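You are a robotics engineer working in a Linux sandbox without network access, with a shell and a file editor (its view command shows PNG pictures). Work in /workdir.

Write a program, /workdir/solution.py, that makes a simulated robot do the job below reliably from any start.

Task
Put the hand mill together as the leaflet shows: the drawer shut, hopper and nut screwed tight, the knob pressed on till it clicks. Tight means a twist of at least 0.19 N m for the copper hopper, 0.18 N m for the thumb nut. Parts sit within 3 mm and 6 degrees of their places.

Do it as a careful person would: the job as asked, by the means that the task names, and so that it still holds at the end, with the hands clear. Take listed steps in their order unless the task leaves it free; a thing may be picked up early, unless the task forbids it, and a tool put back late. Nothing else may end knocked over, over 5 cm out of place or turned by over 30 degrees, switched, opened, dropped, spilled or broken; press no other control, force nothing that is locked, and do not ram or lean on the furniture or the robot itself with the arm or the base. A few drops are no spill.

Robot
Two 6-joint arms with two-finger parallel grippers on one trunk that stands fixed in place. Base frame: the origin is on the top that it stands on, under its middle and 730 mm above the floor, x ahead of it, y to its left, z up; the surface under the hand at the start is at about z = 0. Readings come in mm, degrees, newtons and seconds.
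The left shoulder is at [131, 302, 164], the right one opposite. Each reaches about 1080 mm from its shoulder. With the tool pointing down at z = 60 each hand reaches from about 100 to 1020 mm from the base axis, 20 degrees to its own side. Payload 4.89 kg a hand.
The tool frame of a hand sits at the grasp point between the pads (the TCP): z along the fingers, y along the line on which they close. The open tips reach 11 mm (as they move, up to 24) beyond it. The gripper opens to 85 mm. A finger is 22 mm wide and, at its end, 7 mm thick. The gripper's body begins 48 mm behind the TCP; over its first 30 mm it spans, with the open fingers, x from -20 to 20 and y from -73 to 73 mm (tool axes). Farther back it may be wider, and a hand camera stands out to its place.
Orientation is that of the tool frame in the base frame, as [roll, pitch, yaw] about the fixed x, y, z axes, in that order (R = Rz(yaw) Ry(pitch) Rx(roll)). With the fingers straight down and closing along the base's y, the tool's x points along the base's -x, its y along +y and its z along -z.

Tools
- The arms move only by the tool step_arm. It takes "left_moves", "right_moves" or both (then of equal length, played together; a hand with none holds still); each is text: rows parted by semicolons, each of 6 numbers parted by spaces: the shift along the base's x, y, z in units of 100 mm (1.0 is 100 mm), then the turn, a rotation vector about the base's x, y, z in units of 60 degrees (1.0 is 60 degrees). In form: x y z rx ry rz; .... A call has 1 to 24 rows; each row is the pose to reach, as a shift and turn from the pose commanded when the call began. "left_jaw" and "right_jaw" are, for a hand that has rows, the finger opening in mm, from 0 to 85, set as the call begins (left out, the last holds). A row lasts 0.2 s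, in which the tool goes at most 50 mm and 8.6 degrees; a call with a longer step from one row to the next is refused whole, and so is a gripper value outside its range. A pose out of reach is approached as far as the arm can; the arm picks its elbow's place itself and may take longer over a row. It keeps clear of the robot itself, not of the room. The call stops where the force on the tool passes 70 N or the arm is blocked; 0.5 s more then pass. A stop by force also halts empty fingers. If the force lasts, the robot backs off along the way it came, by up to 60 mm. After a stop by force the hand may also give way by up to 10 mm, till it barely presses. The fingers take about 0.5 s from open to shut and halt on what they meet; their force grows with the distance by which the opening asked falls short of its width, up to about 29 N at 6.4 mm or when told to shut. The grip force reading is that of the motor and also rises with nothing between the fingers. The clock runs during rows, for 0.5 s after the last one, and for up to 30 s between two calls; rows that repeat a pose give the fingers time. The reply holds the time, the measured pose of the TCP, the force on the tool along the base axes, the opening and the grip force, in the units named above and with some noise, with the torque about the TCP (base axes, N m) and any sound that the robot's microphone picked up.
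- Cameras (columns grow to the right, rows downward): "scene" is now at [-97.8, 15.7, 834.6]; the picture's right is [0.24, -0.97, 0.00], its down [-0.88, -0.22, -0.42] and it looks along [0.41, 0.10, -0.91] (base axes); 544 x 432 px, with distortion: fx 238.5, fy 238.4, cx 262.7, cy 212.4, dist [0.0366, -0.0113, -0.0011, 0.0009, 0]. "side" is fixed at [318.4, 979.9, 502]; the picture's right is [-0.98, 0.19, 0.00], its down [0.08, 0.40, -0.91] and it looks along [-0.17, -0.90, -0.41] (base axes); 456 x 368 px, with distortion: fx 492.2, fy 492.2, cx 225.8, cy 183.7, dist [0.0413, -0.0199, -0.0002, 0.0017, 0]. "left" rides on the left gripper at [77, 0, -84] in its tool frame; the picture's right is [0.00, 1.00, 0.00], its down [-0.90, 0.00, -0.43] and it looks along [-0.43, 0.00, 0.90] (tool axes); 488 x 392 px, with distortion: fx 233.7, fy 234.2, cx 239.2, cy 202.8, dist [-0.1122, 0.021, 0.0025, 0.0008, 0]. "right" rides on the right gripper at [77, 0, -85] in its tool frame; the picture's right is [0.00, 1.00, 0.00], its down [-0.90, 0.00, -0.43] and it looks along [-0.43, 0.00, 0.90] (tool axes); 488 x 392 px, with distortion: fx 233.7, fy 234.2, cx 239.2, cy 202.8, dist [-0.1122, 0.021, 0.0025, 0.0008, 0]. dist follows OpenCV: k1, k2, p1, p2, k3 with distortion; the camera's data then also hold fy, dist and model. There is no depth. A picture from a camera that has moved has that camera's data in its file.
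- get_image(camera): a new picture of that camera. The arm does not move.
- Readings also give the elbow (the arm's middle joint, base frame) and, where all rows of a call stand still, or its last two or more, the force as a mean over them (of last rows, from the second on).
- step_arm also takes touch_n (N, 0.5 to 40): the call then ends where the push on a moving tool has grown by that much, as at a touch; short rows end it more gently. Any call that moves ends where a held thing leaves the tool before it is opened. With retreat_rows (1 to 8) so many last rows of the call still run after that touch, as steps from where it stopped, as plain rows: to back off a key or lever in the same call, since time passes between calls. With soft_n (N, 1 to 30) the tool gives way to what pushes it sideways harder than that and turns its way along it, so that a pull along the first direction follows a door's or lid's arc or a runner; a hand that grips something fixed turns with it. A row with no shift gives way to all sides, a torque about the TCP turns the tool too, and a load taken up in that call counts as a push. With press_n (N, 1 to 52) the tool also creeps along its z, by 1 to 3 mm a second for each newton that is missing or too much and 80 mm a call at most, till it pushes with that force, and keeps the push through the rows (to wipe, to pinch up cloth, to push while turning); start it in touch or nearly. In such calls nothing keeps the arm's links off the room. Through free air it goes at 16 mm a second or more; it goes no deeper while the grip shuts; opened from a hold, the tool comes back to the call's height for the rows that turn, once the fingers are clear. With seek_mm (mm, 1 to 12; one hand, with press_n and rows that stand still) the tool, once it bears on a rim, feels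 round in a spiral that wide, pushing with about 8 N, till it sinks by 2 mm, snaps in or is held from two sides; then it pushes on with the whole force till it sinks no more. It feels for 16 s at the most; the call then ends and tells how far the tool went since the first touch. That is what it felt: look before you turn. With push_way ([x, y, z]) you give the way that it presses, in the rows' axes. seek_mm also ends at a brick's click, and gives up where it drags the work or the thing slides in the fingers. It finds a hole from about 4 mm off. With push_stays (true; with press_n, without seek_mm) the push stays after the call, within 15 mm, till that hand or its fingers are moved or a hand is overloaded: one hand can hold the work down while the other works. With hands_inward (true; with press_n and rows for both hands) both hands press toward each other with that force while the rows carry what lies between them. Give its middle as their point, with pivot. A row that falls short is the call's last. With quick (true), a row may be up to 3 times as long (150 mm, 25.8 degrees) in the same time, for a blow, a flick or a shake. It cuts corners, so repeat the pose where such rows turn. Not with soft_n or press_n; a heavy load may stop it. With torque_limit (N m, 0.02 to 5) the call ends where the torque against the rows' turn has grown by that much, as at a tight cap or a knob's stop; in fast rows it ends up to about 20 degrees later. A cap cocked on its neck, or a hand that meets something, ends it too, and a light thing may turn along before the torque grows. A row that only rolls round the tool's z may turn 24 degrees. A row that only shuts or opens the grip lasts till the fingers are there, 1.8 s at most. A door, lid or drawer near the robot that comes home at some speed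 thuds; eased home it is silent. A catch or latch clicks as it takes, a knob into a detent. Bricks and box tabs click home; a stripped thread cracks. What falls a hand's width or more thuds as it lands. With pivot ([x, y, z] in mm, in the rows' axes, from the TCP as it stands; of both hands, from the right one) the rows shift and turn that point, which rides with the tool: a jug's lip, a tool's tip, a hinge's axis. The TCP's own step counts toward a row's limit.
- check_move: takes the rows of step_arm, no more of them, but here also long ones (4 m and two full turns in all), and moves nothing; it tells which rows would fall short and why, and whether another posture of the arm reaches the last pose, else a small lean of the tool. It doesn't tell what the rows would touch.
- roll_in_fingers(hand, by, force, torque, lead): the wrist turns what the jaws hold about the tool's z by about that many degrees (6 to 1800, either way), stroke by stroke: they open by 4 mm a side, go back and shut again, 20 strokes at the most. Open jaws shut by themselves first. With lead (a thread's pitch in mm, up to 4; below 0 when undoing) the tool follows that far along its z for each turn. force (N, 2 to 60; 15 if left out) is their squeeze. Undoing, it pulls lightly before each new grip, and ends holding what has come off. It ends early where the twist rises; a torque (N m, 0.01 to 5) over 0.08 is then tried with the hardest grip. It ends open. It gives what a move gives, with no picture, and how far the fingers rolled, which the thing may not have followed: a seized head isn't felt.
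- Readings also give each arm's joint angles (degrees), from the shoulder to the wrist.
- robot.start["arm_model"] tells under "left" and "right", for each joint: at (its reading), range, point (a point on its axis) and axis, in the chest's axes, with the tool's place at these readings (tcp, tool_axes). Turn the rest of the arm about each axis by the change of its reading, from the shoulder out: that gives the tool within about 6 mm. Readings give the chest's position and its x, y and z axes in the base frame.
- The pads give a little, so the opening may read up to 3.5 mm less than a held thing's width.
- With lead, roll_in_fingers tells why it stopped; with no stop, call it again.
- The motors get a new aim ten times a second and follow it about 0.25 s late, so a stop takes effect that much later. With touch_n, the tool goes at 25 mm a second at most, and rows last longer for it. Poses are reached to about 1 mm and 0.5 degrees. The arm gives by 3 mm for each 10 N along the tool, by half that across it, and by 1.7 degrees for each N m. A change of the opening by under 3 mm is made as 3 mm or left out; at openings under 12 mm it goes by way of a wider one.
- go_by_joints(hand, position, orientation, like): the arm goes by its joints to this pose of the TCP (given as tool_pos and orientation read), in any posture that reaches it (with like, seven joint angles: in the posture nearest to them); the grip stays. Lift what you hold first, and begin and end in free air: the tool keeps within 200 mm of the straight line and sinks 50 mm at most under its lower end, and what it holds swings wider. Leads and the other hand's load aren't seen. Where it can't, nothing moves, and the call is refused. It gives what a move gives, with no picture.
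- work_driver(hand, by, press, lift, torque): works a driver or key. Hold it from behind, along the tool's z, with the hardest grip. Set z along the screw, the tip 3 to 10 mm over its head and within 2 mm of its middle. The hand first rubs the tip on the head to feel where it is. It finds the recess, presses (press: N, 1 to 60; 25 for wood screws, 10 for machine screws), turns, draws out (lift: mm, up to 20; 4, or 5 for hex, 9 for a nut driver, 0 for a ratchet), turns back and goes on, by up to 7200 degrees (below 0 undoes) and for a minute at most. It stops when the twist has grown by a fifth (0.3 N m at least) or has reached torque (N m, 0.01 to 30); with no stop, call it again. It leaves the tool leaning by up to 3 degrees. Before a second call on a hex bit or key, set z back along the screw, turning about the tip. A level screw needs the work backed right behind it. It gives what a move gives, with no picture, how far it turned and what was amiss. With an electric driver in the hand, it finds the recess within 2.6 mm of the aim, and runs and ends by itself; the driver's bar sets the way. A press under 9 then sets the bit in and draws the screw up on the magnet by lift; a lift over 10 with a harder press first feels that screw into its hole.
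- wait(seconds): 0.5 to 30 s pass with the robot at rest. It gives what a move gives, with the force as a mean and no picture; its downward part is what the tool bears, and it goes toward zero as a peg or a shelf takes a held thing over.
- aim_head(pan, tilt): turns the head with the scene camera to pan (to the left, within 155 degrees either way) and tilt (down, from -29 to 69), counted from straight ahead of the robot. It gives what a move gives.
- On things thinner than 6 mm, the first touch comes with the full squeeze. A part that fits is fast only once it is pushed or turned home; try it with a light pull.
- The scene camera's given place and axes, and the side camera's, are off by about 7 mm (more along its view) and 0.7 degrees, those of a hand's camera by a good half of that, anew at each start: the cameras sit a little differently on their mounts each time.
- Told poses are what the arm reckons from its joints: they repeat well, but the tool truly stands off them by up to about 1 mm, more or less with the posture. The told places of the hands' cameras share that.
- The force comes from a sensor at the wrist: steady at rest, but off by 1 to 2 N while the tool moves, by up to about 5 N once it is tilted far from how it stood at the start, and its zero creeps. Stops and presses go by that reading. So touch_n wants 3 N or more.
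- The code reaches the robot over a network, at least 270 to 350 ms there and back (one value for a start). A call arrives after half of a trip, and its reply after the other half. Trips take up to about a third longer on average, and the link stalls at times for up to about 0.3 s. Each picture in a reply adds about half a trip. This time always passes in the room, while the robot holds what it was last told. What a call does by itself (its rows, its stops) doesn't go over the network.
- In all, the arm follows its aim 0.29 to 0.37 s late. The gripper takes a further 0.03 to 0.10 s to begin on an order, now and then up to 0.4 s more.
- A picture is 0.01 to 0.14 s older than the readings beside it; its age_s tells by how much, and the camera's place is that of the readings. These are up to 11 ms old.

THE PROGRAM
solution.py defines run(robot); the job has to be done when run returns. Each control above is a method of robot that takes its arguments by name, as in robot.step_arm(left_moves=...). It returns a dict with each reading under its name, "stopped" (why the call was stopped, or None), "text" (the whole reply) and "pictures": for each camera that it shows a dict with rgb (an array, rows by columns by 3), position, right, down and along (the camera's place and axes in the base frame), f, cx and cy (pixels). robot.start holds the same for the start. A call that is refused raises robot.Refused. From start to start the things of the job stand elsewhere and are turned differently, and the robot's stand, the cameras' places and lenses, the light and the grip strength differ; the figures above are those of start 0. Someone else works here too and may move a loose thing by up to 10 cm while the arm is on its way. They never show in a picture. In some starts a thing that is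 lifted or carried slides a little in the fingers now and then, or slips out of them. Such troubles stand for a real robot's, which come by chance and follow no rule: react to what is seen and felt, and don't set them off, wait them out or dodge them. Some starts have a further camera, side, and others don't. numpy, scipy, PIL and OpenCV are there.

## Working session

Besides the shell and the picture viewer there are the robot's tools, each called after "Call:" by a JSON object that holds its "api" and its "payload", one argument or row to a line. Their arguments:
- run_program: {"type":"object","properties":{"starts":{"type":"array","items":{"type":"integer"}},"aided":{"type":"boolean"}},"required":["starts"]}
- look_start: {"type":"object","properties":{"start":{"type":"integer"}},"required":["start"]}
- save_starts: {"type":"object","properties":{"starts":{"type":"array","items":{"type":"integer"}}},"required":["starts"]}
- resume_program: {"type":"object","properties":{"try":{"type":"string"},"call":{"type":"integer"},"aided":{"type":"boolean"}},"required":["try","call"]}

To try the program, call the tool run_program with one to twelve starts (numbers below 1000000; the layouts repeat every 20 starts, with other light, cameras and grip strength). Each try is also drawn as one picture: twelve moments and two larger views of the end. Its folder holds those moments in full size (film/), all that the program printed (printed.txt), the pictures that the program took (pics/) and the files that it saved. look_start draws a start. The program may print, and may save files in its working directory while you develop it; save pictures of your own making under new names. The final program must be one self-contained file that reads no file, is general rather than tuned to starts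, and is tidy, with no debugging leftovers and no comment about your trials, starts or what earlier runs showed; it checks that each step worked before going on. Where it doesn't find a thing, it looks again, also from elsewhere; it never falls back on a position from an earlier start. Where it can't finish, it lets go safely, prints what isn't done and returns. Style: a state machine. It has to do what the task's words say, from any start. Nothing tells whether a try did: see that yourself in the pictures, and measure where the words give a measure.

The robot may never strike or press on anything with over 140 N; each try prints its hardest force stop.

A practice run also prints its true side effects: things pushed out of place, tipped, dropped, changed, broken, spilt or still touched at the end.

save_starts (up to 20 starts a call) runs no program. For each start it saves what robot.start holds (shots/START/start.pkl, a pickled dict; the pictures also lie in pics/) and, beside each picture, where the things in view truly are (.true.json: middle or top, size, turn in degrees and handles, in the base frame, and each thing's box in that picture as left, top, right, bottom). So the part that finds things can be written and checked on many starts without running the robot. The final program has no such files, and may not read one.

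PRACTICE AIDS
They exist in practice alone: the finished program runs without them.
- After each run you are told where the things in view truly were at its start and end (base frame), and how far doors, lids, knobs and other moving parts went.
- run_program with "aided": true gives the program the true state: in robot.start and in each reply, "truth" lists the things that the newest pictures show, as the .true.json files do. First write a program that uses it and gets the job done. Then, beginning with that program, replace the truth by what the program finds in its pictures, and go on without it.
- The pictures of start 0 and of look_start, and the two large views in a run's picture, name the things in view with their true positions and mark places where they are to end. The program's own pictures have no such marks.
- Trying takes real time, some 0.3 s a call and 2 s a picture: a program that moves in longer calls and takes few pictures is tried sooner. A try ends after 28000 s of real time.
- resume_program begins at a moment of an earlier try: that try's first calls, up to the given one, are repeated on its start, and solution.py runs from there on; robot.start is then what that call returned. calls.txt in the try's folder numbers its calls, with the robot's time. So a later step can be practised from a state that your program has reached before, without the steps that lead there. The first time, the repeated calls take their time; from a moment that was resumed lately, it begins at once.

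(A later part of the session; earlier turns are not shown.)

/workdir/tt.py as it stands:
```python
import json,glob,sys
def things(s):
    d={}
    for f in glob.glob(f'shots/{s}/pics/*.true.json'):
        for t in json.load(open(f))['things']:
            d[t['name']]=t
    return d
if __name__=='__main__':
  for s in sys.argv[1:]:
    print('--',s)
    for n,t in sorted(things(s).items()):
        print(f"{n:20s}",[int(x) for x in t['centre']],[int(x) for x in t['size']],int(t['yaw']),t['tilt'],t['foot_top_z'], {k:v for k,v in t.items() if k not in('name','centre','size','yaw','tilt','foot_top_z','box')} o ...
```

```bash
cd /workdir; cat src/20_shapes.py src/40_vision.py
```

```text
# ======================================================================================
# Solids. Each gives its edges as seen from an eye, meets rays and tells distances.
# ======================================================================================

class Solid:
    """Base of the primitives: `at` is its pose in the model, `stuff` its material."""

    def __init__(self, stuff, at):
        self.stuff = stuff
        self.at = np.eye(4) if at is None else at
        self.back = inverse(self.at)

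    def edges(self, eye, spacing):
        """Points, tangents, outward directions and 'is an outline' of the edges facing the eye."""
        eye = carry(self.back, eye)
        points, tangents, first, second = self.creases(spacing)
        sight = unit(eye - points)
        a, b = (sight * first).sum(1), (sight * second).sum(1)
        keep = np.maximum(a, b) > 0.02
        found = [(points[keep], tangents[keep], unit(first + second)[keep], np.minimum(a, b)[keep] < 0.02)]
        points, tangents, outward, outline = map(np.concatenate, zip(*found, *self.limbs(eye, spacing)))
        R = self.at[:3, :3]
        return carry(self.at, points), tangents @ R.T, outward @ R.T, outline

    def limbs(self, eye, spacing):
        return []

    def depth(self, eye, rays):
        """How far each ray goes before it meets the solid; infinite where it misses."""
        with np.errstate(divide='ignore', invalid='ignore'):
            return self.own_depth(carry(self.back, eye), rays @ self.at[:3, :3])

    def gap(self, points):
        """Distance of points from the surface, negative inside."""
        return self.own_gap(carry(self.back, points))


class Box(Solid):
    def __init__(self, stuff, xs, ys, zs, at=None):
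        super().__init__(stuff, at)
        self.low, self.high = np.array([xs, ys, zs], float).T
        self.cache = {}

    def creases(self, spacing):
        if spacing not in self.cache:
            rows, ends, axes = [], (self.low, self.high), np.eye(3)
            for k, i, j in itertools.product(range(3), (0, 1), (0, 1)):
                a, b = (k + 1) % 3, (k + 2) % 3
                length = self.high[k] - self.low[k]
                n = max(1, round(length / spacing))
                start = axes[a] * ends[i][a] + axes[b] * ends[j][b] + axes[k] * self.low[k]
                points = start + np.outer((np.arange(n) + 0.5) / n * length, axes[k])
                rows.append([points] + [np.tile(v, (n, 1)) for v in
                                        (axes[k], axes[a] * (2 * i - 1), axes[b] * (2 * j - 1))])
            self.cache[spacing] = [np.concatenate(column) for column in zip(*rows)]
        return self.cache[spacing]

    def own_depth(self, eye, rays):
        a, b = (self.low - eye) / rays, (self.high - eye) / rays
        enter, leave = np.minimum(a, b).max(1), np.maximum(a, b).min(1)
        return np.where((enter <= leave) & (enter > 0), enter, np.inf)

    def own_gap(self, points):
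        out = np.maximum(self.low - points, points - self.high)
        return np.linalg.norm(np.maximum(out, 0), axis=-1) + np.minimum(out.max(-1), 0)


class Lathe(Solid):
    """A solid of revolution about z. Its closed profile of (r, z) runs anticlockwise."""

    def __init__(self, stuff, profile, at=None):
        super().__init__(stuff, at)
        self.a = np.array(profile, float)
        self.d = np.roll(self.a, -1, 0) - self.a
        self.normal = unit(self.d[:, ::-1] * (1, -1))
        self.real = (self.a[:, 0] > 0) | (self.d[:, 0] != 0)
        self.cache = {}

    def creases(self, spacing):
        if spacing not in self.cache:
            rows = []
            for (r, z), after, before in zip(self.a, self.normal, np.roll(self.normal, 1, 0)):
                if r > 0:
                    n = max(8, round(2 * np.pi * r / spacing))
                    phi = (np.arange(n) + 0.5) * 2 * np.pi / n
                    out = np.column_stack([np.cos(phi), np.sin(phi), np.zeros(n)])
                    rows.append([out * r + Z * z, np.cross(Z, out),
                                 out * before[0] + Z * before[1], out * after[0] + Z * after[1]])
            self.cache[spacing] = [np.concatenate(column) for column in zip(*rows)]
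        return self.cache[spacing]

    def limbs(self, eye, spacing):
        reach, phi, found = np.hypot(eye[0], eye[1]) + 1e-9, bearing(eye), []
        for (r, z), (dr, dz), (nr, nz) in zip(self.a, self.d, self.normal):
            cosine = (r * nr - (eye[2] - z) * nz) / (reach * nr) if nr > 0.01 else 1
            if abs(cosine) < 1:
                n = max(1, round(np.hypot(dr, dz) / spacing))
                s = (np.arange(n)[:, None] + 0.5) / n
                for side in (-1, 1):
                    out = heading(phi + side * np.degrees(np.arccos(cosine)))
                    found.append((out * (r + s * dr) + Z * (z + s * dz), np.tile(unit(out * dr + Z * dz), (n, 1)),
                                  np.tile(out * nr + Z * nz, (n, 1)), np.ones(n, bool)))
        return found

    def own_depth(self, eye, rays):
        (r, z), (dr, dz) = self.a[self.real].T, self.d[self.real].T
        flat, up = dz == 0, rays[:, 2:]
        aa, ab, bb = (rays[:, :2] ** 2).sum(1)[:, None], rays[:, :2] @ eye[:2, None], eye[:2] @ eye[:2]
        t = (z[flat] - eye[2]) / up
        s = (np.sqrt(aa * t * t + 2 * ab * t + bb) - r[flat]) / dr[flat]
        hits = [np.where((s >= 0) & (s <= 1) & (t > 0), t, np.inf)]
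        r, z, dr, dz = r[~flat], z[~flat], dr[~flat], dz[~flat]
        c, m = r + dr / dz * (eye[2] - z), dr / dz * up
        A, B = aa - m * m, ab - c * m
        root = np.sqrt(B * B - A * (bb - c * c))
        for t in ((-B - root) / A, (-B + root) / A):
            s = (eye[2] + t * up - z) / dz
            hits.append(np.where((s >= 0) & (s <= 1) & (t > 0), t, np.inf))
        return np.hstack(hits).min(1)

    def own_gap(self, points):
        a, d = self.a[self.real], self.d[self.real]
        r, z = np.hypot(points[..., :1], points[..., 1:2]) - a[:, 0], points[..., 2:] - a[:, 1]
        s = np.clip((r * d[:, 0] + z * d[:, 1]) / (d ** 2).sum(1), 0, 1)
        distance = np.hypot(r - s * d[:, 0], z - s * d[:, 1]).min(-1)
        crossed = ((z < 0) != (z < d[:, 1])) & ((r * d[:, 1] - z * d[:, 0]) * d[:, 1] < 0)
        return np.where(crossed.sum(-1) % 2 == 1, -distance, distance)


def rod(stuff, radius, z0, z1, at=None):
    return Lathe(stuff, [(0, z0), (radius, z0), (radius, z1), (0, z1)], at)


def tube(stuff, inner, outer, z0, z1, at=None):
    return Lathe(stuff, [(inner, z0), (outer, z0), (outer, z1), (inner, z1)], at)


class Model:
    """A rigid thing made of solids."""

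    def __init__(self, *solids):
        self.solids = solids
        self.stuffs = np.array([s.stuff for s in solids] + [BACKDROP])
        self.hull = np.concatenate([carry(s.at, s.creases(3)[0]) for s in solids])
        self.low, self.high = self.hull.min(0), self.hull.max(0)
        self.middle = (self.low + self.high) / 2
        self.radius = np.linalg.norm(self.hull - self.middle, axis=1).max()

    def cast(self, eye, rays):
        """Depth of each ray, and the number of the solid that it meets (-1 for none)."""
        depths = np.array([s.depth(eye, rays) for s in self.solids])
        nearest = depths.min(0)
        return nearest, np.where(np.isfinite(nearest), depths.argmin(0), -1)

    def gap(self, points):
        return np.min([s.gap(points) for s in self.solids], axis=0)

    def contour(self, eye, spacing):
        """Visible edge points with tangents, outward directions, weights and both sides' stuffs."""
        points, tangents, outward, outline = map(np.concatenate, zip(*(s.edges(eye, spacing) for s in self.solids)))
        sight = points - eye
        distance = np.linalg.norm(sight, axis=1)
        across = unit(np.cross(sight, tangents))
        across *= np.where((across * outward).sum(1) < 0, -1, 1)[:, None]
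        (inner, own), (outer, behind) = (self.cast(eye, unit(sight + side * 0.25 * across)) for side in (-1, 1))
        seen = (own >= 0) & (inner > distance - np.where(outline, 15, 3.5)) & (outer > distance - 1.5)
        step = outer > inner + 2.5
        inside, outside = self.stuffs[own], self.stuffs[behind]
        unlike = (inside != outside).any(1)
        kept = seen & np.where(outline, step | unlike, ~step & (unlike | (self.gap(points + 0.3 * outward) > 0.1)))
        weight = np.where(unlike, 1.0, np.where(outline, 0.5, 0.2))
        return [a[kept] for a in (points, tangents, across, weight, inside, outside)]
# ======================================================================================
# Vision: models are laid over pictures and moved until their edges meet the pictures'.
# ======================================================================================

class View:
    """A picture with its camera. `mount` is a correction that all pictures of a camera share."""

    def __init__(self, picture, mount, hidden=None):
        self.rgb = cv2.GaussianBlur(np.float32(picture['rgb']), (0, 0), 0.5)
        self.height, self.width = self.rgb.shape[:2]
        self.focal = np.array([picture['f'], picture.get('fy', picture['f'])])
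        self.centre = np.array([picture['cx'], picture['cy']])
        self.lens = np.array(picture.get('dist', np.zeros(5)), float)
        self.told = frame(picture['position'], picture['along'], picture['right'])
        self.mount = mount
        self.hidden = np.zeros((self.height, self.width), bool) if hidden is None else hidden

    @property
    def pose(self):
        return self.told @ self.mount

    @property
    def eye(self):
        return place_of(self.pose)

    def pixels(self, local):
        """Pixels of points given in the camera's own frame."""
        k1, k2, p1, p2, k3 = self.lens
        depth = np.maximum(local[..., 2], 1e-3)
        x, y = np.clip(local[..., 0] / depth, -2, 2), np.clip(local[..., 1] / depth, -2, 2)
        r2 = x * x + y * y
        scale = 1 + r2 * (k1 + r2 * (k2 + r2 * k3))
        scale = np.where(r2 > 3.5, 10, scale)
        bent = np.stack([x * scale + 2 * p1 * x * y + p2 * (r2 + 2 * x * x),
                         y * scale + 2 * p2 * x * y + p1 * (r2 + 2 * y * y)], -1)
        return bent * self.focal + self.centre

    def project(self, points):
        return self.pixels(carry(inverse(self.pose), points))

    def rays(self, pixels):
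        K = np.array([[self.focal[0], 0, self.centre[0]], [0, self.focal[1], self.centre[1]], [0, 0, 1]])
        flat = cv2.undistortPointsIter(np.float64(pixels).reshape(-1, 1, 2), K, self.lens, None, None, (3, 20, 1e-6))
        return unit(np.insert(flat.reshape(-1, 2), 2, 1, axis=1)) @ self.pose[:3, :3].T

    def on_level(self, pixels, z):
        """Where the pixels' rays meet the level z."""
        rays = self.rays(pixels)
        return self.eye + rays * ((z - self.eye[2]) / np.minimum(rays[:, 2], -1e-3))[:, None]

    def shows(self, pixels, border=2):
        u, v = np.round(pixels[..., 0]).astype(int), np.round(pixels[..., 1]).astype(int)
        inside = (u >= border) & (v >= border) & (u < self.width - border) & (v < self.height - border)
        return inside & ~self.hidden[np.where(inside, v, 0), np.where(inside, u, 0)]

    def unblocked(self, points, blockers):
        """Which points the (model, pose) pairs in `blockers` leave in sight."""
        eye, free = self.eye, np.ones(len(points), bool)
        distance = np.linalg.norm(points - eye, axis=1)
        rays = (points - eye) / distance[:, None]
        for model, T in blockers:
            middle = carry(T, model.middle) - eye
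            near = np.flatnonzero(middle @ middle - (rays @ middle) ** 2 < model.radius ** 2)
            if len(near):
                free[near] &= model.cast(carry(inverse(T), eye), rays[near] @ T[:3, :3])[0] > distance[near] - 1
        return free


def sample(image, pixels):
    pixels = np.float32(pixels)
    return cv2.remap(image, pixels[..., 0], pixels[..., 1], cv2.INTER_LINEAR, borderMode=cv2.BORDER_REPLICATE)


def warmth_of(rgb):
    return (rgb[..., 0] - rgb[..., 2]) / (rgb[..., 0] + rgb[..., 2] + 16)


class Trace:
    """The visible edges of a model at a pose in one view."""

    def __init__(self, view, model, T, blockers=()):
        self.view = view
        pixel = norm(carry(T, model.middle) - view.eye) / view.focal[0]
        spacing = float(np.sqrt(2) ** np.round(2 * np.log2(max(2.2 * pixel, model.radius / 30))))
        found = model.contour(carry(inverse(T), view.eye), spacing)
        points = carry(T, found[0])
        keep = view.shows(view.project(points)) & view.unblocked(points, blockers)
        self.points, self.tangents, self.across, self.weight, inside, outside = (a[keep] for a in found)
        self.contrast = inside - outside

    def matches(self, T, reach):
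        """Per edge point: pixel, outward normal, offset of the picture's edge along it, and its merit."""
        view, L = self.view, inverse(self.view.pose) @ T
        pixels = view.pixels(carry(L, self.points))
        along = unit(view.pixels(carry(L, self.points + 0.1 * self.tangents)) - pixels)
        outward = view.pixels(carry(L, self.points + 0.1 * self.across)) - pixels
        normals = along[:, ::-1] * (1, -1)
        normals *= np.where((outward * normals).sum(1) < 0, -1, 1)[:, None]
        steps = np.arange(-reach - 1.5, reach + 1.6, 0.5)
        lines = pixels[:, None] + steps[:, None] * normals[:, None]
        rgb = sum(sample(view.rgb, lines + side * along[:, None]) for side in (-1, 0, 1)) / 3

        change = rgb[:, :-2] - rgb[:, 2:]
        slope = np.sqrt(change.mean(2) ** 2 + (change[..., 0] - change[..., 2]) ** 2
                        + 4 * (change[..., 1] - change[..., ::2].mean(2)) ** 2)
        left, middle, right = slope[:, 1:-3], slope[:, 2:-2], slope[:, 3:-1]
        inner, outer, steps = rgb[:, :-6], rgb[:, 6:], steps[3:-3]
        strength = middle / ((inner + outer).mean(2) / 2 + 25)
        merit = strength / (strength + EDGE_HALF) * ((middle >= left) & (middle > right))
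        merit *= self.agreement(inner, outer) * (view.shows(lines[:, :-6], 1) & view.shows(lines[:, 6:], 1))

        rows = np.arange(len(pixels))
        best = (merit * np.exp(-0.5 * (steps / reach) ** 2)).argmax(1)
        a, b, c = left[rows, best], middle[rows, best], right[rows, best]
        offset = steps[best] + 0.5 * np.clip(0.5 * (c - a) / np.maximum(2 * b - a - c, 1e-9), -0.5, 0.5)
        return pixels, normals, offset, merit[rows, best]

    def agreement(self, inner, outer):
        """How well the colours on the two sides of an edge suit the materials expected there."""
        warmer, lighter = self.contrast[:, :1], self.contrast[:, 1:]
        by_warmth = np.clip((warmth_of(inner) - warmth_of(outer)) * np.sign(warmer) / 0.1, 0.1, 1)
        by_light = np.where((inner - outer).sum(2) * lighter > 0, 1, 0.3)
        return np.where(abs(warmer) > 0.25, by_warmth, np.where(abs(lighter) > 0.27, by_light, 1))


EDGE_HALF = 0.05  # the edge strength that counts as half an edge


def small_move(x):
    return shift(x[:3]) @ turn(x[3:])


def fit(model, T, views, reaches=(6, 4, 3, 2, 2), stiffness=None, blockers=(), mounts=()):
    """Move a model until its edges lie on the pictures' edges; returns the pose.

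    `stiffness` (6 x 6) holds the pose near T: shifts of the model's middle, then turns, in base
    axes. The camera mounts listed in `mounts` are refined along with it, in place.
    """
    stiffness = np.eye(6) * 1e-3 if stiffness is None else stiffness
    start, size = T, 6 + 6 * len(mounts)
    for reach in reaches:
        traces = [t for t in (Trace(v, model, T, blockers) for v in views) if len(t.points) > 5]
        for _ in range(2):
            found = [t.matches(T, reach) for t in traces]
            middle = carry(T, model.middle)
            blocks = [edge_rows(t, T, middle, m[1], mounts) for t, m in zip(traces, found)]
            if not blocks:
                return T
            J, wanted = np.vstack(blocks), np.concatenate([m[2] for m in found])
            trust = np.concatenate([m[3] ** 2 * t.weight for t, m in zip(traces, found)])
            prior, off = np.eye(size) * 0.02, np.zeros(size)
            prior[:6, :6] = stiffness
            off[:6] = np.r_[middle - carry(start, model.middle), turn_vector(T @ inverse(start))]
            x = np.zeros(size)
            for scale in (reach, reach / 2, reach / 4):
                w = trust / (1 + ((wanted - J @ x) / scale) ** 2) ** 2
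                x = np.linalg.solve(J.T @ (J * w[:, None]) + prior, J.T @ (w * wanted) - prior @ off)
            T = shift(middle) @ small_move(x[:6]) @ shift(-middle) @ T
            for k, mount in enumerate(mounts):
                mount[:] = mount @ small_move(x[6 + 6 * k:12 + 6 * k])
    return T


def edge_rows(trace, T, middle, normals, mounts):
    """How far each edge point moves along its normal, in pixels, per unit of each unknown."""
    view, camera = trace.view, trace.view.pose
    points = carry(T, trace.points)
    local = carry(inverse(camera), points)
    pixels = view.pixels(local)
    slope = np.column_stack([((view.pixels(local + 0.01 * e) - pixels) * normals).sum(1) * 100 for e in (X, Y, Z)])
    pull = slope @ camera[:3, :3].T
    columns = [pull, np.radians(np.cross(points - middle, pull))]
    for mount in mounts:
        columns.append(np.hstack([slope, np.radians(np.cross(local, slope))]) * -float(mount is view.mount))
    return np.hstack(columns)


def edge_score(model, T, views, blockers=()):
    """From 0 to 1: how much of the model's visible edges the pictures show where they should be."""
    got = total = 0.0
    for view in views:
        trace = Trace(view, model, T, blockers)
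        if len(trace.points) > 5:
            _, _, offset, merit = trace.matches(T, 2)
            got += trace.weight @ (merit * np.exp(-0.5 * (offset / 0.8) ** 2))
            total += trace.weight.sum()
    return got / (total + 5)
```

```bash
cd /workdir; cat dev/base.py dev/load.py dev/shapefit.py dev/mont.py; echo ------; sed -n '/^def run/,$p' solution.py
```

```text
import numpy as np, cv2, time, pickle, os
from scipy.spatial.transform import Rotation as Rot
def Rm(rpy): return Rot.from_euler('xyz',rpy,degrees=True).as_matrix()
def rv(v): return Rot.from_rotvec(np.radians(v)).as_matrix()
DOWN=np.array([[-1,0,0],[0,1,0],[0,0,-1.]])
def down(yaw): return rv([0,0,yaw])@DOWN
class B:
    def __init__(s,robot):
        s.r=robot; s.last=robot.start; s.shots=[]
        s.truth={t['name']:t for t in robot.start.get('truth',[])}
    def p(s,h): return np.array(s.last[h+'_tool_pos'],float)
    def R(s,h): return Rm(s.last[h+'_orientation'])
    def upd(s,o):
        if 'time_s' in o: s.last=o
        for t in o.get('truth',[]): s.truth[t['name']]=t
        return o
    def move(s,h,p=None,R=None,jaw=None,step=45,astep=8,hold=0,**kw):
        p=s.p(h) if p is None else np.array(p,float); R=s.R(h) if R is None else R
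        d=p-s.p(h); w=np.degrees(Rot.from_matrix(R@s.R(h).T).as_rotvec())
        n=max(1,int(np.ceil(max(np.linalg.norm(d)/step,np.linalg.norm(w)/astep))))
        done=0
        while done<n:
            k=min(24-hold,n-done)
            rows=';'.join(' '.join('%.5f'%x for x in list(d*min(i+1,k)/n/100)+list(w*min(i+1,k)/n/60)) for i in range(k+hold))
            a={h+'_moves':rows}
            if jaw is not None: a[h+'_jaw']=jaw
            o=s.upd(s.r.step_arm(**a,**kw)); done+=k
            if o['stopped']: print('STOP',o['stopped']); break
        return o
    def shot(s,cam,tag=''):
        o=s.upd(s.r.get_image(camera=cam)); pic=dict(o['pictures'][cam]); pic['tag']=tag; pic['cam']=cam
        if cam in('left','right'):
            pic['p']=s.p(cam); pic['R']=s.R(cam); pic['q']=s.last[cam+'_joint angles']; pic['gap']=s.last[cam+'_finger_gap']
        pic['truth']=dict(s.truth)
        s.shots.append(pic); return pic
    def save(s): pickle.dump(s.shots,open('shots.pkl','wb'))
    def st(s,h,tag=''):
        o=s.last
        print(tag,'t=%.1f'%o['time_s'],h,o[h+'_tool_pos'],o[h+'_orientation'],'F',o[h+'_force'],'T',o[h+'_wrist_torque'],'gap',o[h+'_finger_gap'],o[h+'_grip_force'],'stop:',o['stopped'],[ (k,v) for k,v in o.items() if 'sound' in k or 'heard' in k])
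def tilted(yaw,tilt,roll=0): # tilt>0: camera side up
    return down(yaw)@rv([0,tilt,0])@rv([roll,0,0])
def lookp(target,R,dist,off=0):
    a=np.radians(25.3+off); d=np.array([-np.sin(a),0,np.cos(a)])
    return np.array(target,float)-R@(np.array([77,0,-84.5])+dist*d)
def tip(g): return 11+np.sqrt(57.5**2-(g/2-5.5)**2)-44
def extra(o): return [l for l in o['text'].split('\n') if not l.startswith(('time_s','left_','right_','chest','head pan','left joints','right joints'))]
def tr(b,*ns):
    for n in ns: t=b.truth[n]; print('  TRUE',n,t['centre'],t['yaw'],t['tilt'],t['foot_top_z'],{k:v for k,v in t.items() if k not in('name','centre','size','yaw','tilt','foot_top_z','box')})
def still(b,h,n=3,**kw):
    if 'jaw' in kw: kw[h+'_jaw']=kw.pop('jaw')
    o=b.upd(b.r.step_arm(**{h+'_moves':';'.join(['0 0 0 0 0 0']*n)},**kw)); return o
def say(b,h,tag):
    o=b.last; print(tag,'t=%.0f'%o['time_s'],o[h+'_tool_pos'],o[h+'_orientation'],'F',o[h+'_force'],'T',o[h+'_wrist_torque'],'gap',o[h+'_finger_gap'],o[h+'_grip_force'],extra(o))
def goto(b,h,p,R,zs,jaw=None):
    b.move(h,[*b.p(h)[:2],zs]); b.move(h,[p[0],p[1],zs],R,jaw=jaw); b.move(h,p,R,step=25)
def roll(b,h,ang,dz=0,per=20,**kw):
    n=int(np.ceil(abs(ang)/per)); z=b.R(h)[:,2]
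    rows=';'.join(' '.join('%.5f'%x for x in list(z*dz*(i+1)/n/100)+list(z*ang*(i+1)/n/60)) for i in range(n))
    if 'jaw' in kw: kw[h+'_jaw']=kw.pop('jaw')
    return b.upd(b.r.step_arm(**{h+'_moves':rows},**kw))
import glob,sys,pickle,time,json
sys.path.insert(0,'/workdir/dev')
from mont import mont
for _f in sorted(glob.glob('/workdir/src/*.py')):
    exec(compile(open(_f).read(),_f,'exec'))
np.set_printoptions(precision=2,suppress=True,linewidth=160)
def overlay(view,items,c=None,rad=None,size=480,flip=True,blockers=()):
    img=np.uint8(np.clip(view.rgb[...,::-1],0,255))
    if c is None: c=carry(items[0][1],items[0][0].middle)
    if rad is None: rad=items[0][0].radius*1.15
    uv=view.project(np.array(c,float)); r=rad*view.focal[0]/norm(c-view.eye); s=size/(2*r)
    sg=-1 if flip else 1
    M=np.array([[sg*s,0,size/2-sg*s*uv[0]],[0,sg*s,size/2-sg*s*uv[1]]])
    out=cv2.warpAffine(img,M,(size,size),flags=cv2.INTER_CUBIC)
    for m,T in items:
        t=Trace(view,m,T,blockers)
        for p,w in zip(view.project(carry(T,t.points))@M[:,:2].T+M[:,2],t.weight):
            cv2.circle(out,tuple(np.int32(np.round(p*8))),9,(0,255,0) if w>0.9 else (255,255,0) if w>0.4 else (255,0,255),-1,cv2.LINE_AA,3)
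    return out
def true_pose(t,model):
    return shift(t['centre'])@turn(Z*t['yaw'])@shift(-model.middle)
from load import *
from scipy.spatial import cKDTree
from scipy.optimize import least_squares
def crude_hidden():
    m=np.zeros((392,488),np.uint8)
    for sg in (1,-1):
        P=np.array([[-250,290],[-135,285],[-95,225],[-60,225],[-60,290],[-90,330],[-70,338],[0,338],[0,400],[-250,400]])
        cv2.fillPoly(m,[np.int32(P*(sg,1)+(240,0))],1)
    return m>0
def shapefit(build,par,free,T,views,mounts=(),rounds=(4,3,2,2),stiff=None):
    par=dict(par)
    for reach in rounds:
        m=build(**par); T=fit(m,T,views,(reach,),mounts=mounts,stiffness=stiff)
        obs=[]
        for v in views:
            t=Trace(v,m,T)
            if len(t.points)<6: continue
            px,n,off,mer=t.matches(T,reach); obs.append((v,px+n*off[:,None],n,mer*np.sqrt(t.weight),carry(T,t.points)))
        def res(x):
            mm=build(**{**par,**dict(zip(free,x[3:]))}); TT=shift(x[:3]*[1,1,0])@T; out=[]
            for v,q,n,w,P0 in obs:
                P,Tg,_,_=map(np.concatenate,zip(*(s.edges(carry(inverse(TT),v.eye),0.5) for s in mm.solids)))
                P=carry(TT,P); Tg=Tg@TT[:3,:3].T; i=cKDTree(P).query(P0)[1]; Pn=P[i]+Tg[i]*((P0-P[i])*Tg[i]).sum(1)[:,None]
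                out.append(((v.project(Pn)-q)*n).sum(1)*w)
            return np.concatenate(out+[0.3*(x[3:]-x0[3:])])
        x0=np.r_[0,0,0,[par[k] for k in free]]
        def jac(x):
            r=res(x); return np.array([(res(x+0.05*e)-r)/0.05 for e in np.eye(len(x))]).T
        r=least_squares(res,x0,jac,loss='soft_l1',f_scale=0.4,max_nfev=3)
        par.update(zip(free,r.x[3:])); T=shift(r.x[:3]*[1,1,0])@T
    m=build(**par)
    print({k:round(float(par[k]),2) for k in free},'score %.2f'%edge_score(m,T,views),place_of(T),turn_vector(T))
    return par,T,m
import sys,cv2,numpy as np,glob
# mont.py out cols scale [flip] files...
def mont(ims,cols):
    h=max(i.shape[0] for i in ims); w=max(i.shape[1] for i in ims)
    ims=[cv2.copyMakeBorder(i,0,h-i.shape[0],0,w-i.shape[1],cv2.BORDER_CONSTANT) for i in ims]
    while len(ims)%cols: ims.append(ims[0]*0)
    return np.vstack([np.hstack(ims[r:r+cols]) for r in range(0,len(ims),cols)])
if __name__=='__main__':
    out,cols,sc=sys.argv[1],int(sys.argv[2]),float(sys.argv[3]); fs=sys.argv[4:]
    flip=False;crop=None
    if fs[0]=='flip': flip=True; fs=fs[1:]
    if fs[0].startswith('crop='): crop=[int(x) for x in fs[0][5:].split(',')]; fs=fs[1:]
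    ims=[]
    for f in fs:
        i=cv2.imread(f)
        if crop: i=i[crop[1]:crop[3],crop[0]:crop[2]]
        if flip: i=i[::-1,::-1]
        i=cv2.resize(i,None,fx=sc,fy=sc,interpolation=cv2.INTER_CUBIC if sc>1 else cv2.INTER_AREA)
        cv2.putText(i,f.split('/')[-1][:-4],(3,14),0,0.5,(0,255,0),1)
        ims.append(i)
    cv2.imwrite(out,mont(ims,cols))
------
def run(robot):
    b=B(robot); h='left'; p=b.p(h)
    still(b,h,3,jaw=70); b.move(h,[p[0],p[1],148],step=10)
    for k in range(2):
        o=b.upd(robot.roll_in_fingers(hand=h,by=1500,lead=2,torque=0.26)); say(b,h,'roll')
        b.shot(h,'hopper'); tr(b,'copper hopper','hand mill stand')
    b.move(h,[p[0],p[1],260]); b.move(h,[330,450,300],down(0))
    h='right'; ax=np.array([315.2,51.6,0]); R=down(0)
    # lid
    goto(b,h,[358.2,-135.4,30-10+tip(58)],R,260,80); still(b,h,4,jaw=0); say(b,h,'grip')
    p=ax+[0,0,134+8+tip(58)]
    goto(b,h,p+[0,0,55],R,260); b.shot(h,'lid'); tr(b,'hopper lid','cone spindle')
    Rl=tilted(-90,-64.7); b.move('left',lookp([315,50,190],Rl,150,-15),Rl); b.shot('left','lidside')
    b.move(h,p+[0,0,-6],step=3,touch_n=4); say(b,h,'touch'); b.shot(h,'lid'); b.shot('left','lidside'); tr(b,'hopper lid','cone spindle')
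    b.save()
```

```bash
cd /workdir; cat dev/t3.py dev/t1.py; cat runs/011_start9/printed.txt; cat runs/011_start9/calls.txt | tail -30; ls runs/011_start9/pics; python3 tt.py 9
```

```text
from shapefit import *
S3=pickle.load(open('/workdir/runs/003_start9/shots.pkl','rb'))
S4=pickle.load(open('/workdir/runs/004_start9/shots.pkl','rb'))
mounts,_,_=pickle.load(open('m9_1.pkl','rb'))
H=crude_hidden()
truth=S3[-1]['truth']
def lid(r,ri,h,z0,rb): return Model(Lathe(WALNUT,[(ri,0),(rb,0),(rb,z0),(r,z0),(r,h),(ri,h)]))
def collar(r,ri,h): return Model(tube(BRASS,ri,r,0,h))
def nut(r,h,rt,H): return Model(Lathe(BRASS,[(0,0),(r,0),(r,h),(rt,H),(0,H)]))
def knob(r0,z0,r1,z1,r2,z2,r3,H): return Model(Lathe(BEECH,[(0,0),(r0,0),(r0,z0),(r1,z1),(r2,z2),(r3,H),(0,H)]))
def ring(r,ri,h): return Model(tube(CERAMIC,ri,r,0,h))
def hopper(r,ri,h): return Model(tube(COPPER,ri,r,0,h))
def brush(r,z0,z1,r1,r2,z2): return Model(rod(BEECH,r,0,z0),rod(STEEL,r+.2,z0,z1),Lathe(BRISTLE,[(0,z1),(r1,z1),(r2,z2),(0,z2)]))
def crank(a,s,h,w,x1,h2,xp,rp,zp): return Model(Box(RED,(-a,-s),(-a,a),(0,h)),Box(RED,(s,a),(-a,a),(0,h)),Box(RED,(-s,s),(-a,-s),(0,h)),Box(RED,(-s,s),(s,a),(0,h)),Box(RED,(a,x1),(-w,w),(0,h2)),rod(STEEL,rp,h2,zp,shift(xp,0,0)))
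def drawer(w,t,y0,y1,h,fw,ft,fh,kr,k0,k1,kz,fl): 
    A=turn(90*X)
    return Model(Box(BEECH,(-w,-w+t),(y0,y1),(0,h)),Box(BEECH,(w-t,w),(y0,y1),(0,h)),Box(BEECH,(-w+t,w-t),(y1-t,y1),(0,h)),Box(BEECH,(-w+t,w-t),(y0,y1-t),(0,fl)),Box(BEECH,(-fw,fw),(y0-ft,y0),(0,fh)),rod(BRASS,kr,k0,k1,shift(0,y0-ft,kz)@A),rod(BRASS,4,0,k0,shift(0,y0-ft,kz)@A))
def spindle(r,z0,z1,rs,z2,s,z3,rt,z4): return Model(Lathe(STEEL,[(0,0),(r,0),(r,z0),(rs,z1),(rs,z2),(0,z2)]),Box(STEEL,(-s,s),(-s,s),(z2,z3)),rod(STEEL,rt,z3,z4))
J=[('hopper lid',lid,dict(r=29,ri=6.5,h=18,z0=6,rb=25)),('setting collar',collar,dict(r=16,ri=5,h=10)),('thumb nut',nut,dict(r=13,h=14,rt=8,H=17)),('crank knob',knob,dict(r0=10,z0=12,r1=13,z1=20,r2=14,z2=28,r3=8,H=32)),
('grinding ring',ring,dict(r=22.5,ri=17,h=24)),('copper hopper',hopper,dict(r=29,ri=26.5,h=60)),('mill brush',brush,dict(r=7,z0=50,z1=58,r1=7,r2=9,z2=77)),
('mill crank',crank,dict(a=11,s=4,h=9,w=7,x1=87,h2=9,xp=80,rp=3,zp=21)),('spice drawer',drawer,dict(w=27,t=3,y0=-34,y1=58,h=31,fw=31,ft=5,fh=35,kr=8,k0=6,k1=19,kz=17,fl=3)),('cone spindle',spindle,dict(r=16,z0=4,z1=28,rs=6,z2=84,s=4,z3=100,rt=3,z4=110))]
ims=[]
for n,b,par in J[int(sys.argv[1]):int(sys.argv[2])]:
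    V=[View(s,mounts[s['cam']],H) for s in S3 if s['tag']==n]
    m=b(**par); T=true_pose(truth[n],m); T[2,3]=12
    st=np.diag([1e-3,1e-3,1e5,1e5,1e5,1e-1])
    T=fit(m,T,V,(6,4),stiffness=st)
    print(n,truth[n]['centre'],end=' ')
    par,T,m=shapefit(b,par,list(par),T,V,rounds=(5,4,3,3,2,2),stiff=st); print('   mid',carry(T,m.middle),m.high-m.low)
    ims+=[overlay(v,[(m,T)],size=380) for v in (V[1],V[3])]
cv2.imwrite('/workdir/pics/%s.png'%sys.argv[3],mont(ims,4))
from shapefit import *
S=pickle.load(open('/workdir/runs/004_start9/shots.pkl','rb'))
S3=pickle.load(open('/workdir/runs/003_start9/shots.pkl','rb'))
mounts={'left':np.eye(4),'right':np.eye(4)}
H=crude_hidden()
def build(px0,px1,py0,py1,pz,bx,by0,by1,bz,bz0,wx,wi,wy0,wy1,r0,r1,r2,r3,z1,z2,sx,sy,sr,si,sz):
    return Model(Box(BLACK,(px0,px1),(py0,py1),(0,pz)),Box(WALNUT,(-bx,bx),(by0,by1),(bz0,bz)),Box(WALNUT,(-wx,-wi),(wy0,wy1),(pz,bz0)),Box(WALNUT,(wi,wx),(wy0,wy1),(pz,bz0)),Box(WALNUT,(-wi,wi),(wy1-5,wy1),(pz,bz0)),
       tube(BLACK,r0,r1,bz,z1),tube(BRASS,r3,r2,z1,z2),tube(BLACK,si,sr,pz,sz,shift(sx,sy,0)))
par=dict(px0=-75,px1=85,py0=-100,py1=70,pz=8,bx=50,by0=-50,by1=50,bz=60,bz0=42,wx=47,wi=30,wy0=-47,wy1=47,r0=17,r1=32,r2=26,r3=23,z1=66,z2=76,sx=66,sy=-25,sr=11,si=7,sz=30)
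V=[View(s,mounts[s['cam']],H) for s in S if s['tag']=='stand']
V=V[:11]+V[12:23]
m=build(**par)
T=shift(315,55,12)@turn(-90*Z)
st=np.diag([1e-3,1e-3,1e5,1e5,1e5,1e5])
t=time.time()
T=fit(m,T,V,(12,8,6,4),mounts=list(mounts.values()),stiffness=st); print(time.time()-t)
for k in range(2):
  par,T,m=shapefit(build,par,list(par),T,V[:11],mounts=[mounts['right']],rounds=(5,3,2,2),stiff=st)
  fit(m,T,V[11:],(6,4,3,2),mounts=[mounts['left']],stiffness=np.eye(6)*1e5)
  for k,v in mounts.items(): print(k,place_of(v),turn_vector(v))
pickle.dump((mounts,par,T),open('m9.pkl','wb'))
cv2.imwrite('/workdir/pics/a.png',mont([overlay(v,[(m,T)],size=640) for v in V[1:7]],3))
roll t=197 [316.2, 50.2, 143.2] [-179.5, 0.7, 63.4] F [-0.4, 0.7, 0.3] T [-0.1, -0.08, 0.01] gap 72.5 0.1 ['fingers rolled: 1037.0', 'strokes: 8', 'stopped: the twist at the wrist rose to the torque asked for']
  TRUE copper hopper [316.0, 50.0, 110.0] -82.0 0 [80.0, 140.0] {}
  TRUE hand mill stand [301.0, 50.0, 50.0] -90.0 0 [12.0, 88.0] {}
roll t=210 [316.2, 50.3, 143.4] [-179.5, 0.7, 62.5] F [-0.4, 0.4, 0.7] T [-0.04, -0.07, 0.01] gap 71.3 0.0 ['fingers rolled: 0.0', 'strokes: 2', 'stopped: the twist at the wrist rose to the torque asked for']
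  TRUE copper hopper [316.0, 50.0, 110.0] -85.0 0 [80.0, 140.0] {}
  TRUE hand mill stand [301.0, 50.0, 50.0] -90.0 0 [12.0, 88.0] {}
grip t=223 [358.6, -135.2, 40.1] [179.5, 0.2, -180.0] F [0.1, 0.1, 0.7] T [0.02, 0.01, 0.02] gap 57.5 39.5 []
  TRUE hopper lid [316.0, 51.0, 198.0] -24.0 0 [188.0, 207.0] {}
  TRUE cone spindle [316.0, 51.0, 129.0] 16.0 0 [74.0, 184.0] {}
STOP stopped in row 15 (right hand): the force on the tool changed by as much as was asked (hand on the other arm); the commanded pose now lies on the row's line, as far along as the tool got
touch t=237 [315.5, 52.1, 181.4] [179.9, 0.1, 179.9] F [-0.3, -0.8, 1.0] T [0.12, -0.04, 0.01] gap 57.5 39.6 ["stopped in row 15 (right hand): the force on the tool changed by as much as was asked (hand on the other arm); the commanded pose now lies on the row's line, as far along as the tool got"]
  TRUE hopper lid [316.0, 52.0, 162.0] -24.0 0 [153.0, 172.0] {}
  TRUE cone spindle [316.0, 51.0, 129.0] 16.0 0 [74.0, 184.0] {}
53 107.0 s step_arm
54 108.9 s step_arm
55 110.9 s step_arm
56 112.6 s step_arm
57 113.7 s step_arm
58 114.1 s get_image
59 118.6 s step_arm
60 122.7 s step_arm
61 122.2 s get_image
62 124.1 s step_arm
63 125.4 s step_arm
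64 196.9 s roll_in_fingers
65 197.2 s get_image
66 209.5 s roll_in_fingers
67 209.8 s get_image
68 211.5 s step_arm
69 215.4 s step_arm
70 216.6 s step_arm
71 218.3 s step_arm
72 221.0 s step_arm
73 223.1 s step_arm
74 225.0 s step_arm
75 226.9 s step_arm
76 228.2 s step_arm
77 228.6 s get_image
78 232.7 s step_arm
79 233.1 s get_image
80 237.0 s step_arm
81 237.3 s get_image
82 237.8 s get_image
081_left.json
081_left.png
086_left.json
086_left.png
089_left.json
089_left.png
100_right.json
100_right.png
103_left.json
103_left.png
105_right.json
105_right.png
106_left.json
106_left.png
-- 9
blue board           [300, 50, 6] [620, 260, 12] -90 0 [0.0, 12.0] 
cone spindle         [238, 336, 67] [32, 32, 110] -23 0 [12.0, 122.0] 
copper hopper        [380, 200, 42] [58, 58, 60] -90 0 [12.0, 72.0] 
crank knob           [173, -61, 28] [28, 28, 32] -4 0 [12.0, 44.0] 
grinding ring        [385, 334, 24] [45, 45, 24] 123 0 [12.0, 36.0] 
hand mill leaflet    [557, -235, 133] [420, 193, 265] -92 0 [0.0, 265.0] 
hand mill stand      [300, 50, 50] [160, 170, 76] -90 0 [12.0, 88.0] 
hopper lid           [359, -137, 21] [58, 58, 18] -24 0 [12.0, 30.0] 
lunch jar leaflet    [577, 270, 133] [420, 193, 265] -90 0 [0.0, 265.0] 
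mill brush           [240, -218, 51] [19, 19, 77] -90 0 [12.0, 89.0] 
mill crank           [295, -123, 23] [98, 22, 21] -90 0 [12.0, 33.0] 
setting collar       [187, -239, 17] [32, 32, 10] -16 0 [12.0, 22.0] 
spice drawer         [252, 200, 30] [62, 116, 35] -90 0 [12.0, 47.0] 
thumb nut            [272, -259, 21] [26, 26, 17] 142 0 [12.0, 29.0] 
```

View /workdir/start0/pics/000_scene.png

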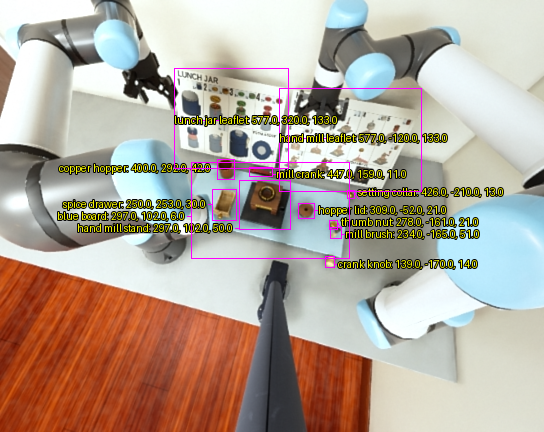

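```bash
cd /workdir; python3 dev/mont.py pics/a.png 2 1.4 flip runs/011_start9/pics/100_right.png runs/011_start9/pics/103_left.png runs/011_start9/pics/105_right.png runs/011_start9/pics/106_left.png; python3 tt.py 0 1 2 4 5 6 8 10 | cut -c1-110
```

```text
-- 0
blue board           [297, 102, 6] [620, 260, 12] -91 0 [0.0, 12.0] 
cone spindle         [197, 369, 67] [32, 32, 110] -167 0 [12.0, 122.0] 
copper hopper        [400, 292, 42] [58, 58, 60] 33 0 [12.0, 72.0] 
crank knob           [139, -170, 14] [28, 28, 32] -102 81 [-8.0, 35.0] 
grinding ring        [258, 422, 21] [45, 45, 24] 0 27 [0.0, 42.0] 
hand mill leaflet    [577, -120, 133] [420, 193, 265] -90 0 [0.0, 265.0] 
hand mill stand      [297, 102, 50] [160, 170, 76] -91 0 [12.0, 88.0] 
hopper lid           [309, -52, 21] [58, 58, 18] 80 0 [12.0, 30.0] 
lunch jar leaflet    [577, 320, 133] [420, 193, 265] -90 0 [0.0, 265.0] 
mill brush           [234, -165, 51] [19, 19, 77] -91 0 [12.0, 89.0] 
mill crank           [447, 159, 11] [98, 22, 21] -90 0 [0.0, 21.0] 
setting collar       [426, -210, 13] [32, 32, 10] -171 37 [-4.0, 31.0] 
spice drawer         [250, 253, 30] [62, 116, 35] -91 0 [12.0, 47.0] 
thumb nut            [278, -161, 21] [26, 26, 17] 9 0 [12.0, 29.0] 
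-- 1
blue board           [350, -50, 6] [620, 260, 12] -90 0 [0.0, 12.0] 
cone spindle         [357, 346, 10] [32, 32, 110] 172 97 [-19.0, 38.0] 
copper hopper        [430, 100, 42] [58, 58, 60] -90 0 [12.0, 72.0] 
crank knob           [199, -282, 13] [28, 28, 32] 127 81 [-6.0, 32.0] 
grinding ring        [424, 240, 24] [45, 45, 24] 11 0 [12.0, 36.0] 
hand mill leaflet    [627, -270, 133] [420, 193, 265] -90 0 [0.0, 265.0] 
hand mill stand      [350, -50, 50] [160, 170, 76] -90 0 [12.0, 88.0] 
hopper lid           [477, -227, 21] [58, 58, 18] 20 0 [12.0, 30.0] 
lunch jar leaflet    [627, 170, 133] [420, 193, 265] -90 0 [0.0, 265.0] 
mill brush           [290, -318, 51] [19, 19, 77] -90 0 [12.0, 89.0] 
mill crank           [350, -192, 23] [98, 22, 21] -54 0 [12.0, 33.0] 
setting collar       [341, -365, 14] [32, 32, 10] -48 42 [-4.0, 33.0] 
spice drawer         [302, 100, 30] [62, 116, 35] -90 0 [12.0, 47.0] 
thumb nut            [448, -348, 21] [26, 26, 17] -36 0 [12.0, 29.0] 
-- 2
blue board           [350, -50, 6] [620, 260, 12] -90 0 [0.0, 12.0] 
cone spindle         [396, 338, 10] [32, 32, 110] 1 97 [-16.0, 35.0] 
copper hopper        [426, 86, 42] [58, 58, 60] 20 0 [12.0, 72.0] 
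crank knob           [498, -338, 13] [28, 28, 32] -86 81 [-6.0, 32.0] 
grinding ring        [443, 185, 24] [45, 45, 24] -115 0 [12.0, 36.0] 
hand mill leaflet    [627, -270, 133] [420, 193, 265] -90 0 [0.0, 265.0] 
hand mill stand      [350, -50, 50] [160, 170, 76] -90 0 [12.0, 88.0] 
hopper lid           [488, -209, 18] [58, 58, 18] -83 24 [-3.0, 40.0] 
lunch jar leaflet    [627, 170, 133] [420, 193, 265] -90 0 [0.0, 265.0] 
mill brush           [290, -318, 51] [19, 19, 77] -90 0 [12.0, 89.0] 
mill crank           [306, -215, 23] [98, 22, 21] -96 0 [12.0, 33.0] 
setting collar       [226, -74, 17] [32, 32, 10] -146 0 [12.0, 22.0] 
spice drawer         [297, 126, 30] [62, 116, 35] 125 0 [12.0, 47.0] 
thumb nut            [390, -335, 21] [26, 26, 17] -111 0 [12.0, 29.0] 
-- 4
blue board           [343, 7, 6] [620, 260, 12] -90 0 [0.0, 12.0] 
cone spindle         [258, 284, 67] [32, 32, 110] -47 0 [12.0, 122.0] 
copper hopper        [488, 195, 39] [58, 58, 60] -177 22 [-1.0, 78.0] 
crank knob           [190, -224, 13] [28, 28, 32] -89 81 [-6.0, 32.0] 
grinding ring        [392, 304, 24] [45, 45, 24] 117 0 [12.0, 36.0] 
hand mill leaflet    [604, -225, 133] [420, 193, 265] -92 0 [0.0, 265.0] 
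hand mill stand      [343, 7, 50] [160, 170, 76] -90 0 [12.0, 88.0] 
hopper lid           [441, -131, 21] [58, 58, 18] -108 0 [12.0, 30.0] 
lunch jar leaflet    [627, 220, 133] [420, 193, 265] -90 0 [0.0, 265.0] 
mill brush           [281, -261, 51] [19, 19, 77] -90 0 [12.0, 89.0] 
mill crank           [467, 92, 23] [98, 22, 21] 82 0 [12.0, 33.0] 
setting collar       [428, -287, 17] [32, 32, 10] 75 0 [12.0, 22.0] 
spice drawer         [296, 157, 30] [62, 116, 35] -90 0 [12.0, 47.0] 
thumb nut            [220, -47, 21] [26, 26, 17] 117 0 [12.0, 29.0] 
-- 5
blue board           [250, -50, 6] [620, 260, 12] -90 0 [0.0, 12.0] 
cone spindle         [225, 346, 10] [32, 32, 110] 178 97 [-19.0, 38.0] 
copper hopper        [342, 101, 42] [58, 58, 60] -113 0 [12.0, 72.0] 
crank knob           [251, -324, 28] [28, 28, 32] -19 0 [12.0, 44.0] 
grinding ring        [229, 187, 24] [45, 45, 24] -79 0 [12.0, 36.0] 
hand mill leaflet    [506, -335, 133] [420, 193, 265] -87 0 [0.0, 265.0] 
hand mill stand      [250, -50, 50] [160, 170, 76] -90 0 [12.0, 88.0] 
hopper lid           [322, -264, 21] [58, 58, 18] -26 0 [12.0, 30.0] 
lunch jar leaflet    [527, 170, 133] [420, 193, 265] -90 0 [0.0, 265.0] 
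mill brush           [190, -318, 51] [19, 19, 77] -90 0 [12.0, 89.0] 
mill crank           [221, -231, 23] [98, 22, 21] 104 0 [12.0, 33.0] 
setting collar       [121, -137, 17] [32, 32, 10] -115 0 [12.0, 22.0] 
spice drawer         [202, 100, 30] [62, 116, 35] -90 0 [12.0, 47.0] 
thumb nut            [80, 152, 9] [26, 26, 17] -103 180 [0.0, 17.0] 
-- 6
blue board           [350, 50, 6] [620, 260, 12] -90 0 [0.0, 12.0] 
cone spindle         [435, 353, 67] [32, 32, 110] 124 0 [12.0, 122.0] 
copper hopper        [423, 266, 42] [58, 58, 60] -130 0 [12.0, 72.0] 
crank knob           [206, -58, 16] [28, 28, 32] 91 0 [0.0, 32.0] 
grinding ring        [297, 303, 24] [45, 45, 24] -161 0 [12.0, 36.0] 
hand mill leaflet    [627, -170, 133] [420, 193, 265] -90 0 [0.0, 265.0] 
hand mill stand      [350, 50, 50] [160, 170, 76] -90 0 [12.0, 88.0] 
hopper lid           [458, -123, 21] [58, 58, 18] -114 0 [12.0, 30.0] 
lunch jar leaflet    [627, 270, 133] [420, 193, 265] -90 0 [0.0, 265.0] 
mill brush           [290, -218, 51] [19, 19, 77] -90 0 [12.0, 89.0] 
mill crank           [345, -123, 23] [98, 22, 21] -90 0 [12.0, 33.0] 
setting collar       [366, -252, 17] [32, 32, 10] -35 0 [12.0, 22.0] 
spice drawer         [302, 200, 30] [62, 116, 35] -90 0 [12.0, 47.0] 
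thumb nut            [518, -222, 9] [26, 26, 17] -129 178 [-1.0, 18.0] 
-- 8
cone spindle         [282, 245, 67] [32, 32, 110] -83 0 [12.0, 122.0] 
copper hopper        [360, 172, 42] [58, 58, 60] -72 0 [12.0, 72.0] 
crank knob           [188, -248, 28] [28, 28, 32] -81 0 [12.0, 44.0] 
grinding ring        [264, 310, 24] [45, 45, 24] 62 0 [12.0, 36.0] 
hand mill leaflet    [556, -276, 133] [420, 193, 265] -88 0 [0.0, 265.0] 
hand mill stand      [281, 8, 50] [160, 170, 76] -15 0 [12.0, 88.0] 
hopper lid           [278, -145, 21] [58, 58, 18] 14 0 [12.0, 30.0] 
lunch jar leaflet    [577, 220, 133] [420, 193, 265] -90 0 [0.0, 265.0] 
mill brush           [228, -257, 51] [19, 19, 77] -92 0 [12.0, 89.0] 
mill crank           [418, 2, 23] [98, 22, 21] -100 0 [12.0, 33.0] 
setting collar       [157, -151, 15] [32, 32, 10] 122 45 [-5.0, 34.0] 
spice drawer         [253, 161, 30] [62, 116, 35] -92 0 [12.0, 47.0] 
thumb nut            [212, -123, 21] [26, 26, 17] -92 0 [12.0, 29.0] 
-- 10
blue board           [350, -50, 6] [620, 260, 12] -90 0 [0.0, 12.0] 
cone spindle         [237, 187, 67] [32, 32, 110] 104 0 [12.0, 122.0] 
copper hopper        [463, 100, 42] [58, 58, 60] -68 0 [12.0, 72.0] 
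crank knob           [186, -154, 13] [28, 28, 32] 91 81 [-6.0, 32.0] 
grinding ring        [342, 229, 24] [45, 45, 24] 76 0 [12.0, 36.0] 
hand mill leaflet    [627, -270, 133] [420, 193, 265] -90 0 [0.0, 265.0] 
hand mill stand      [406, -58, 50] [160, 170, 76] -172 0 [12.0, 88.0] 
hopper lid           [474, -226, 21] [58, 58, 18] 5 0 [12.0, 30.0] 
lunch jar leaflet    [627, 170, 133] [420, 193, 265] -90 0 [0.0, 265.0] 
mill brush           [290, -318, 51] [19, 19, 77] -90 0 [12.0, 89.0] 
mill crank           [345, -223, 23] [98, 22, 21] -90 0 [12.0, 33.0] 
setting collar       [215, -213, 14] [32, 32, 10] -155 43 [-3.0, 32.0] 
spice drawer         [302, 100, 30] [62, 116, 35] -90 0 [12.0, 47.0] 
thumb nut            [234, -327, 21] [26, 26, 17] -76 0 [12.0, 29.0] 
```

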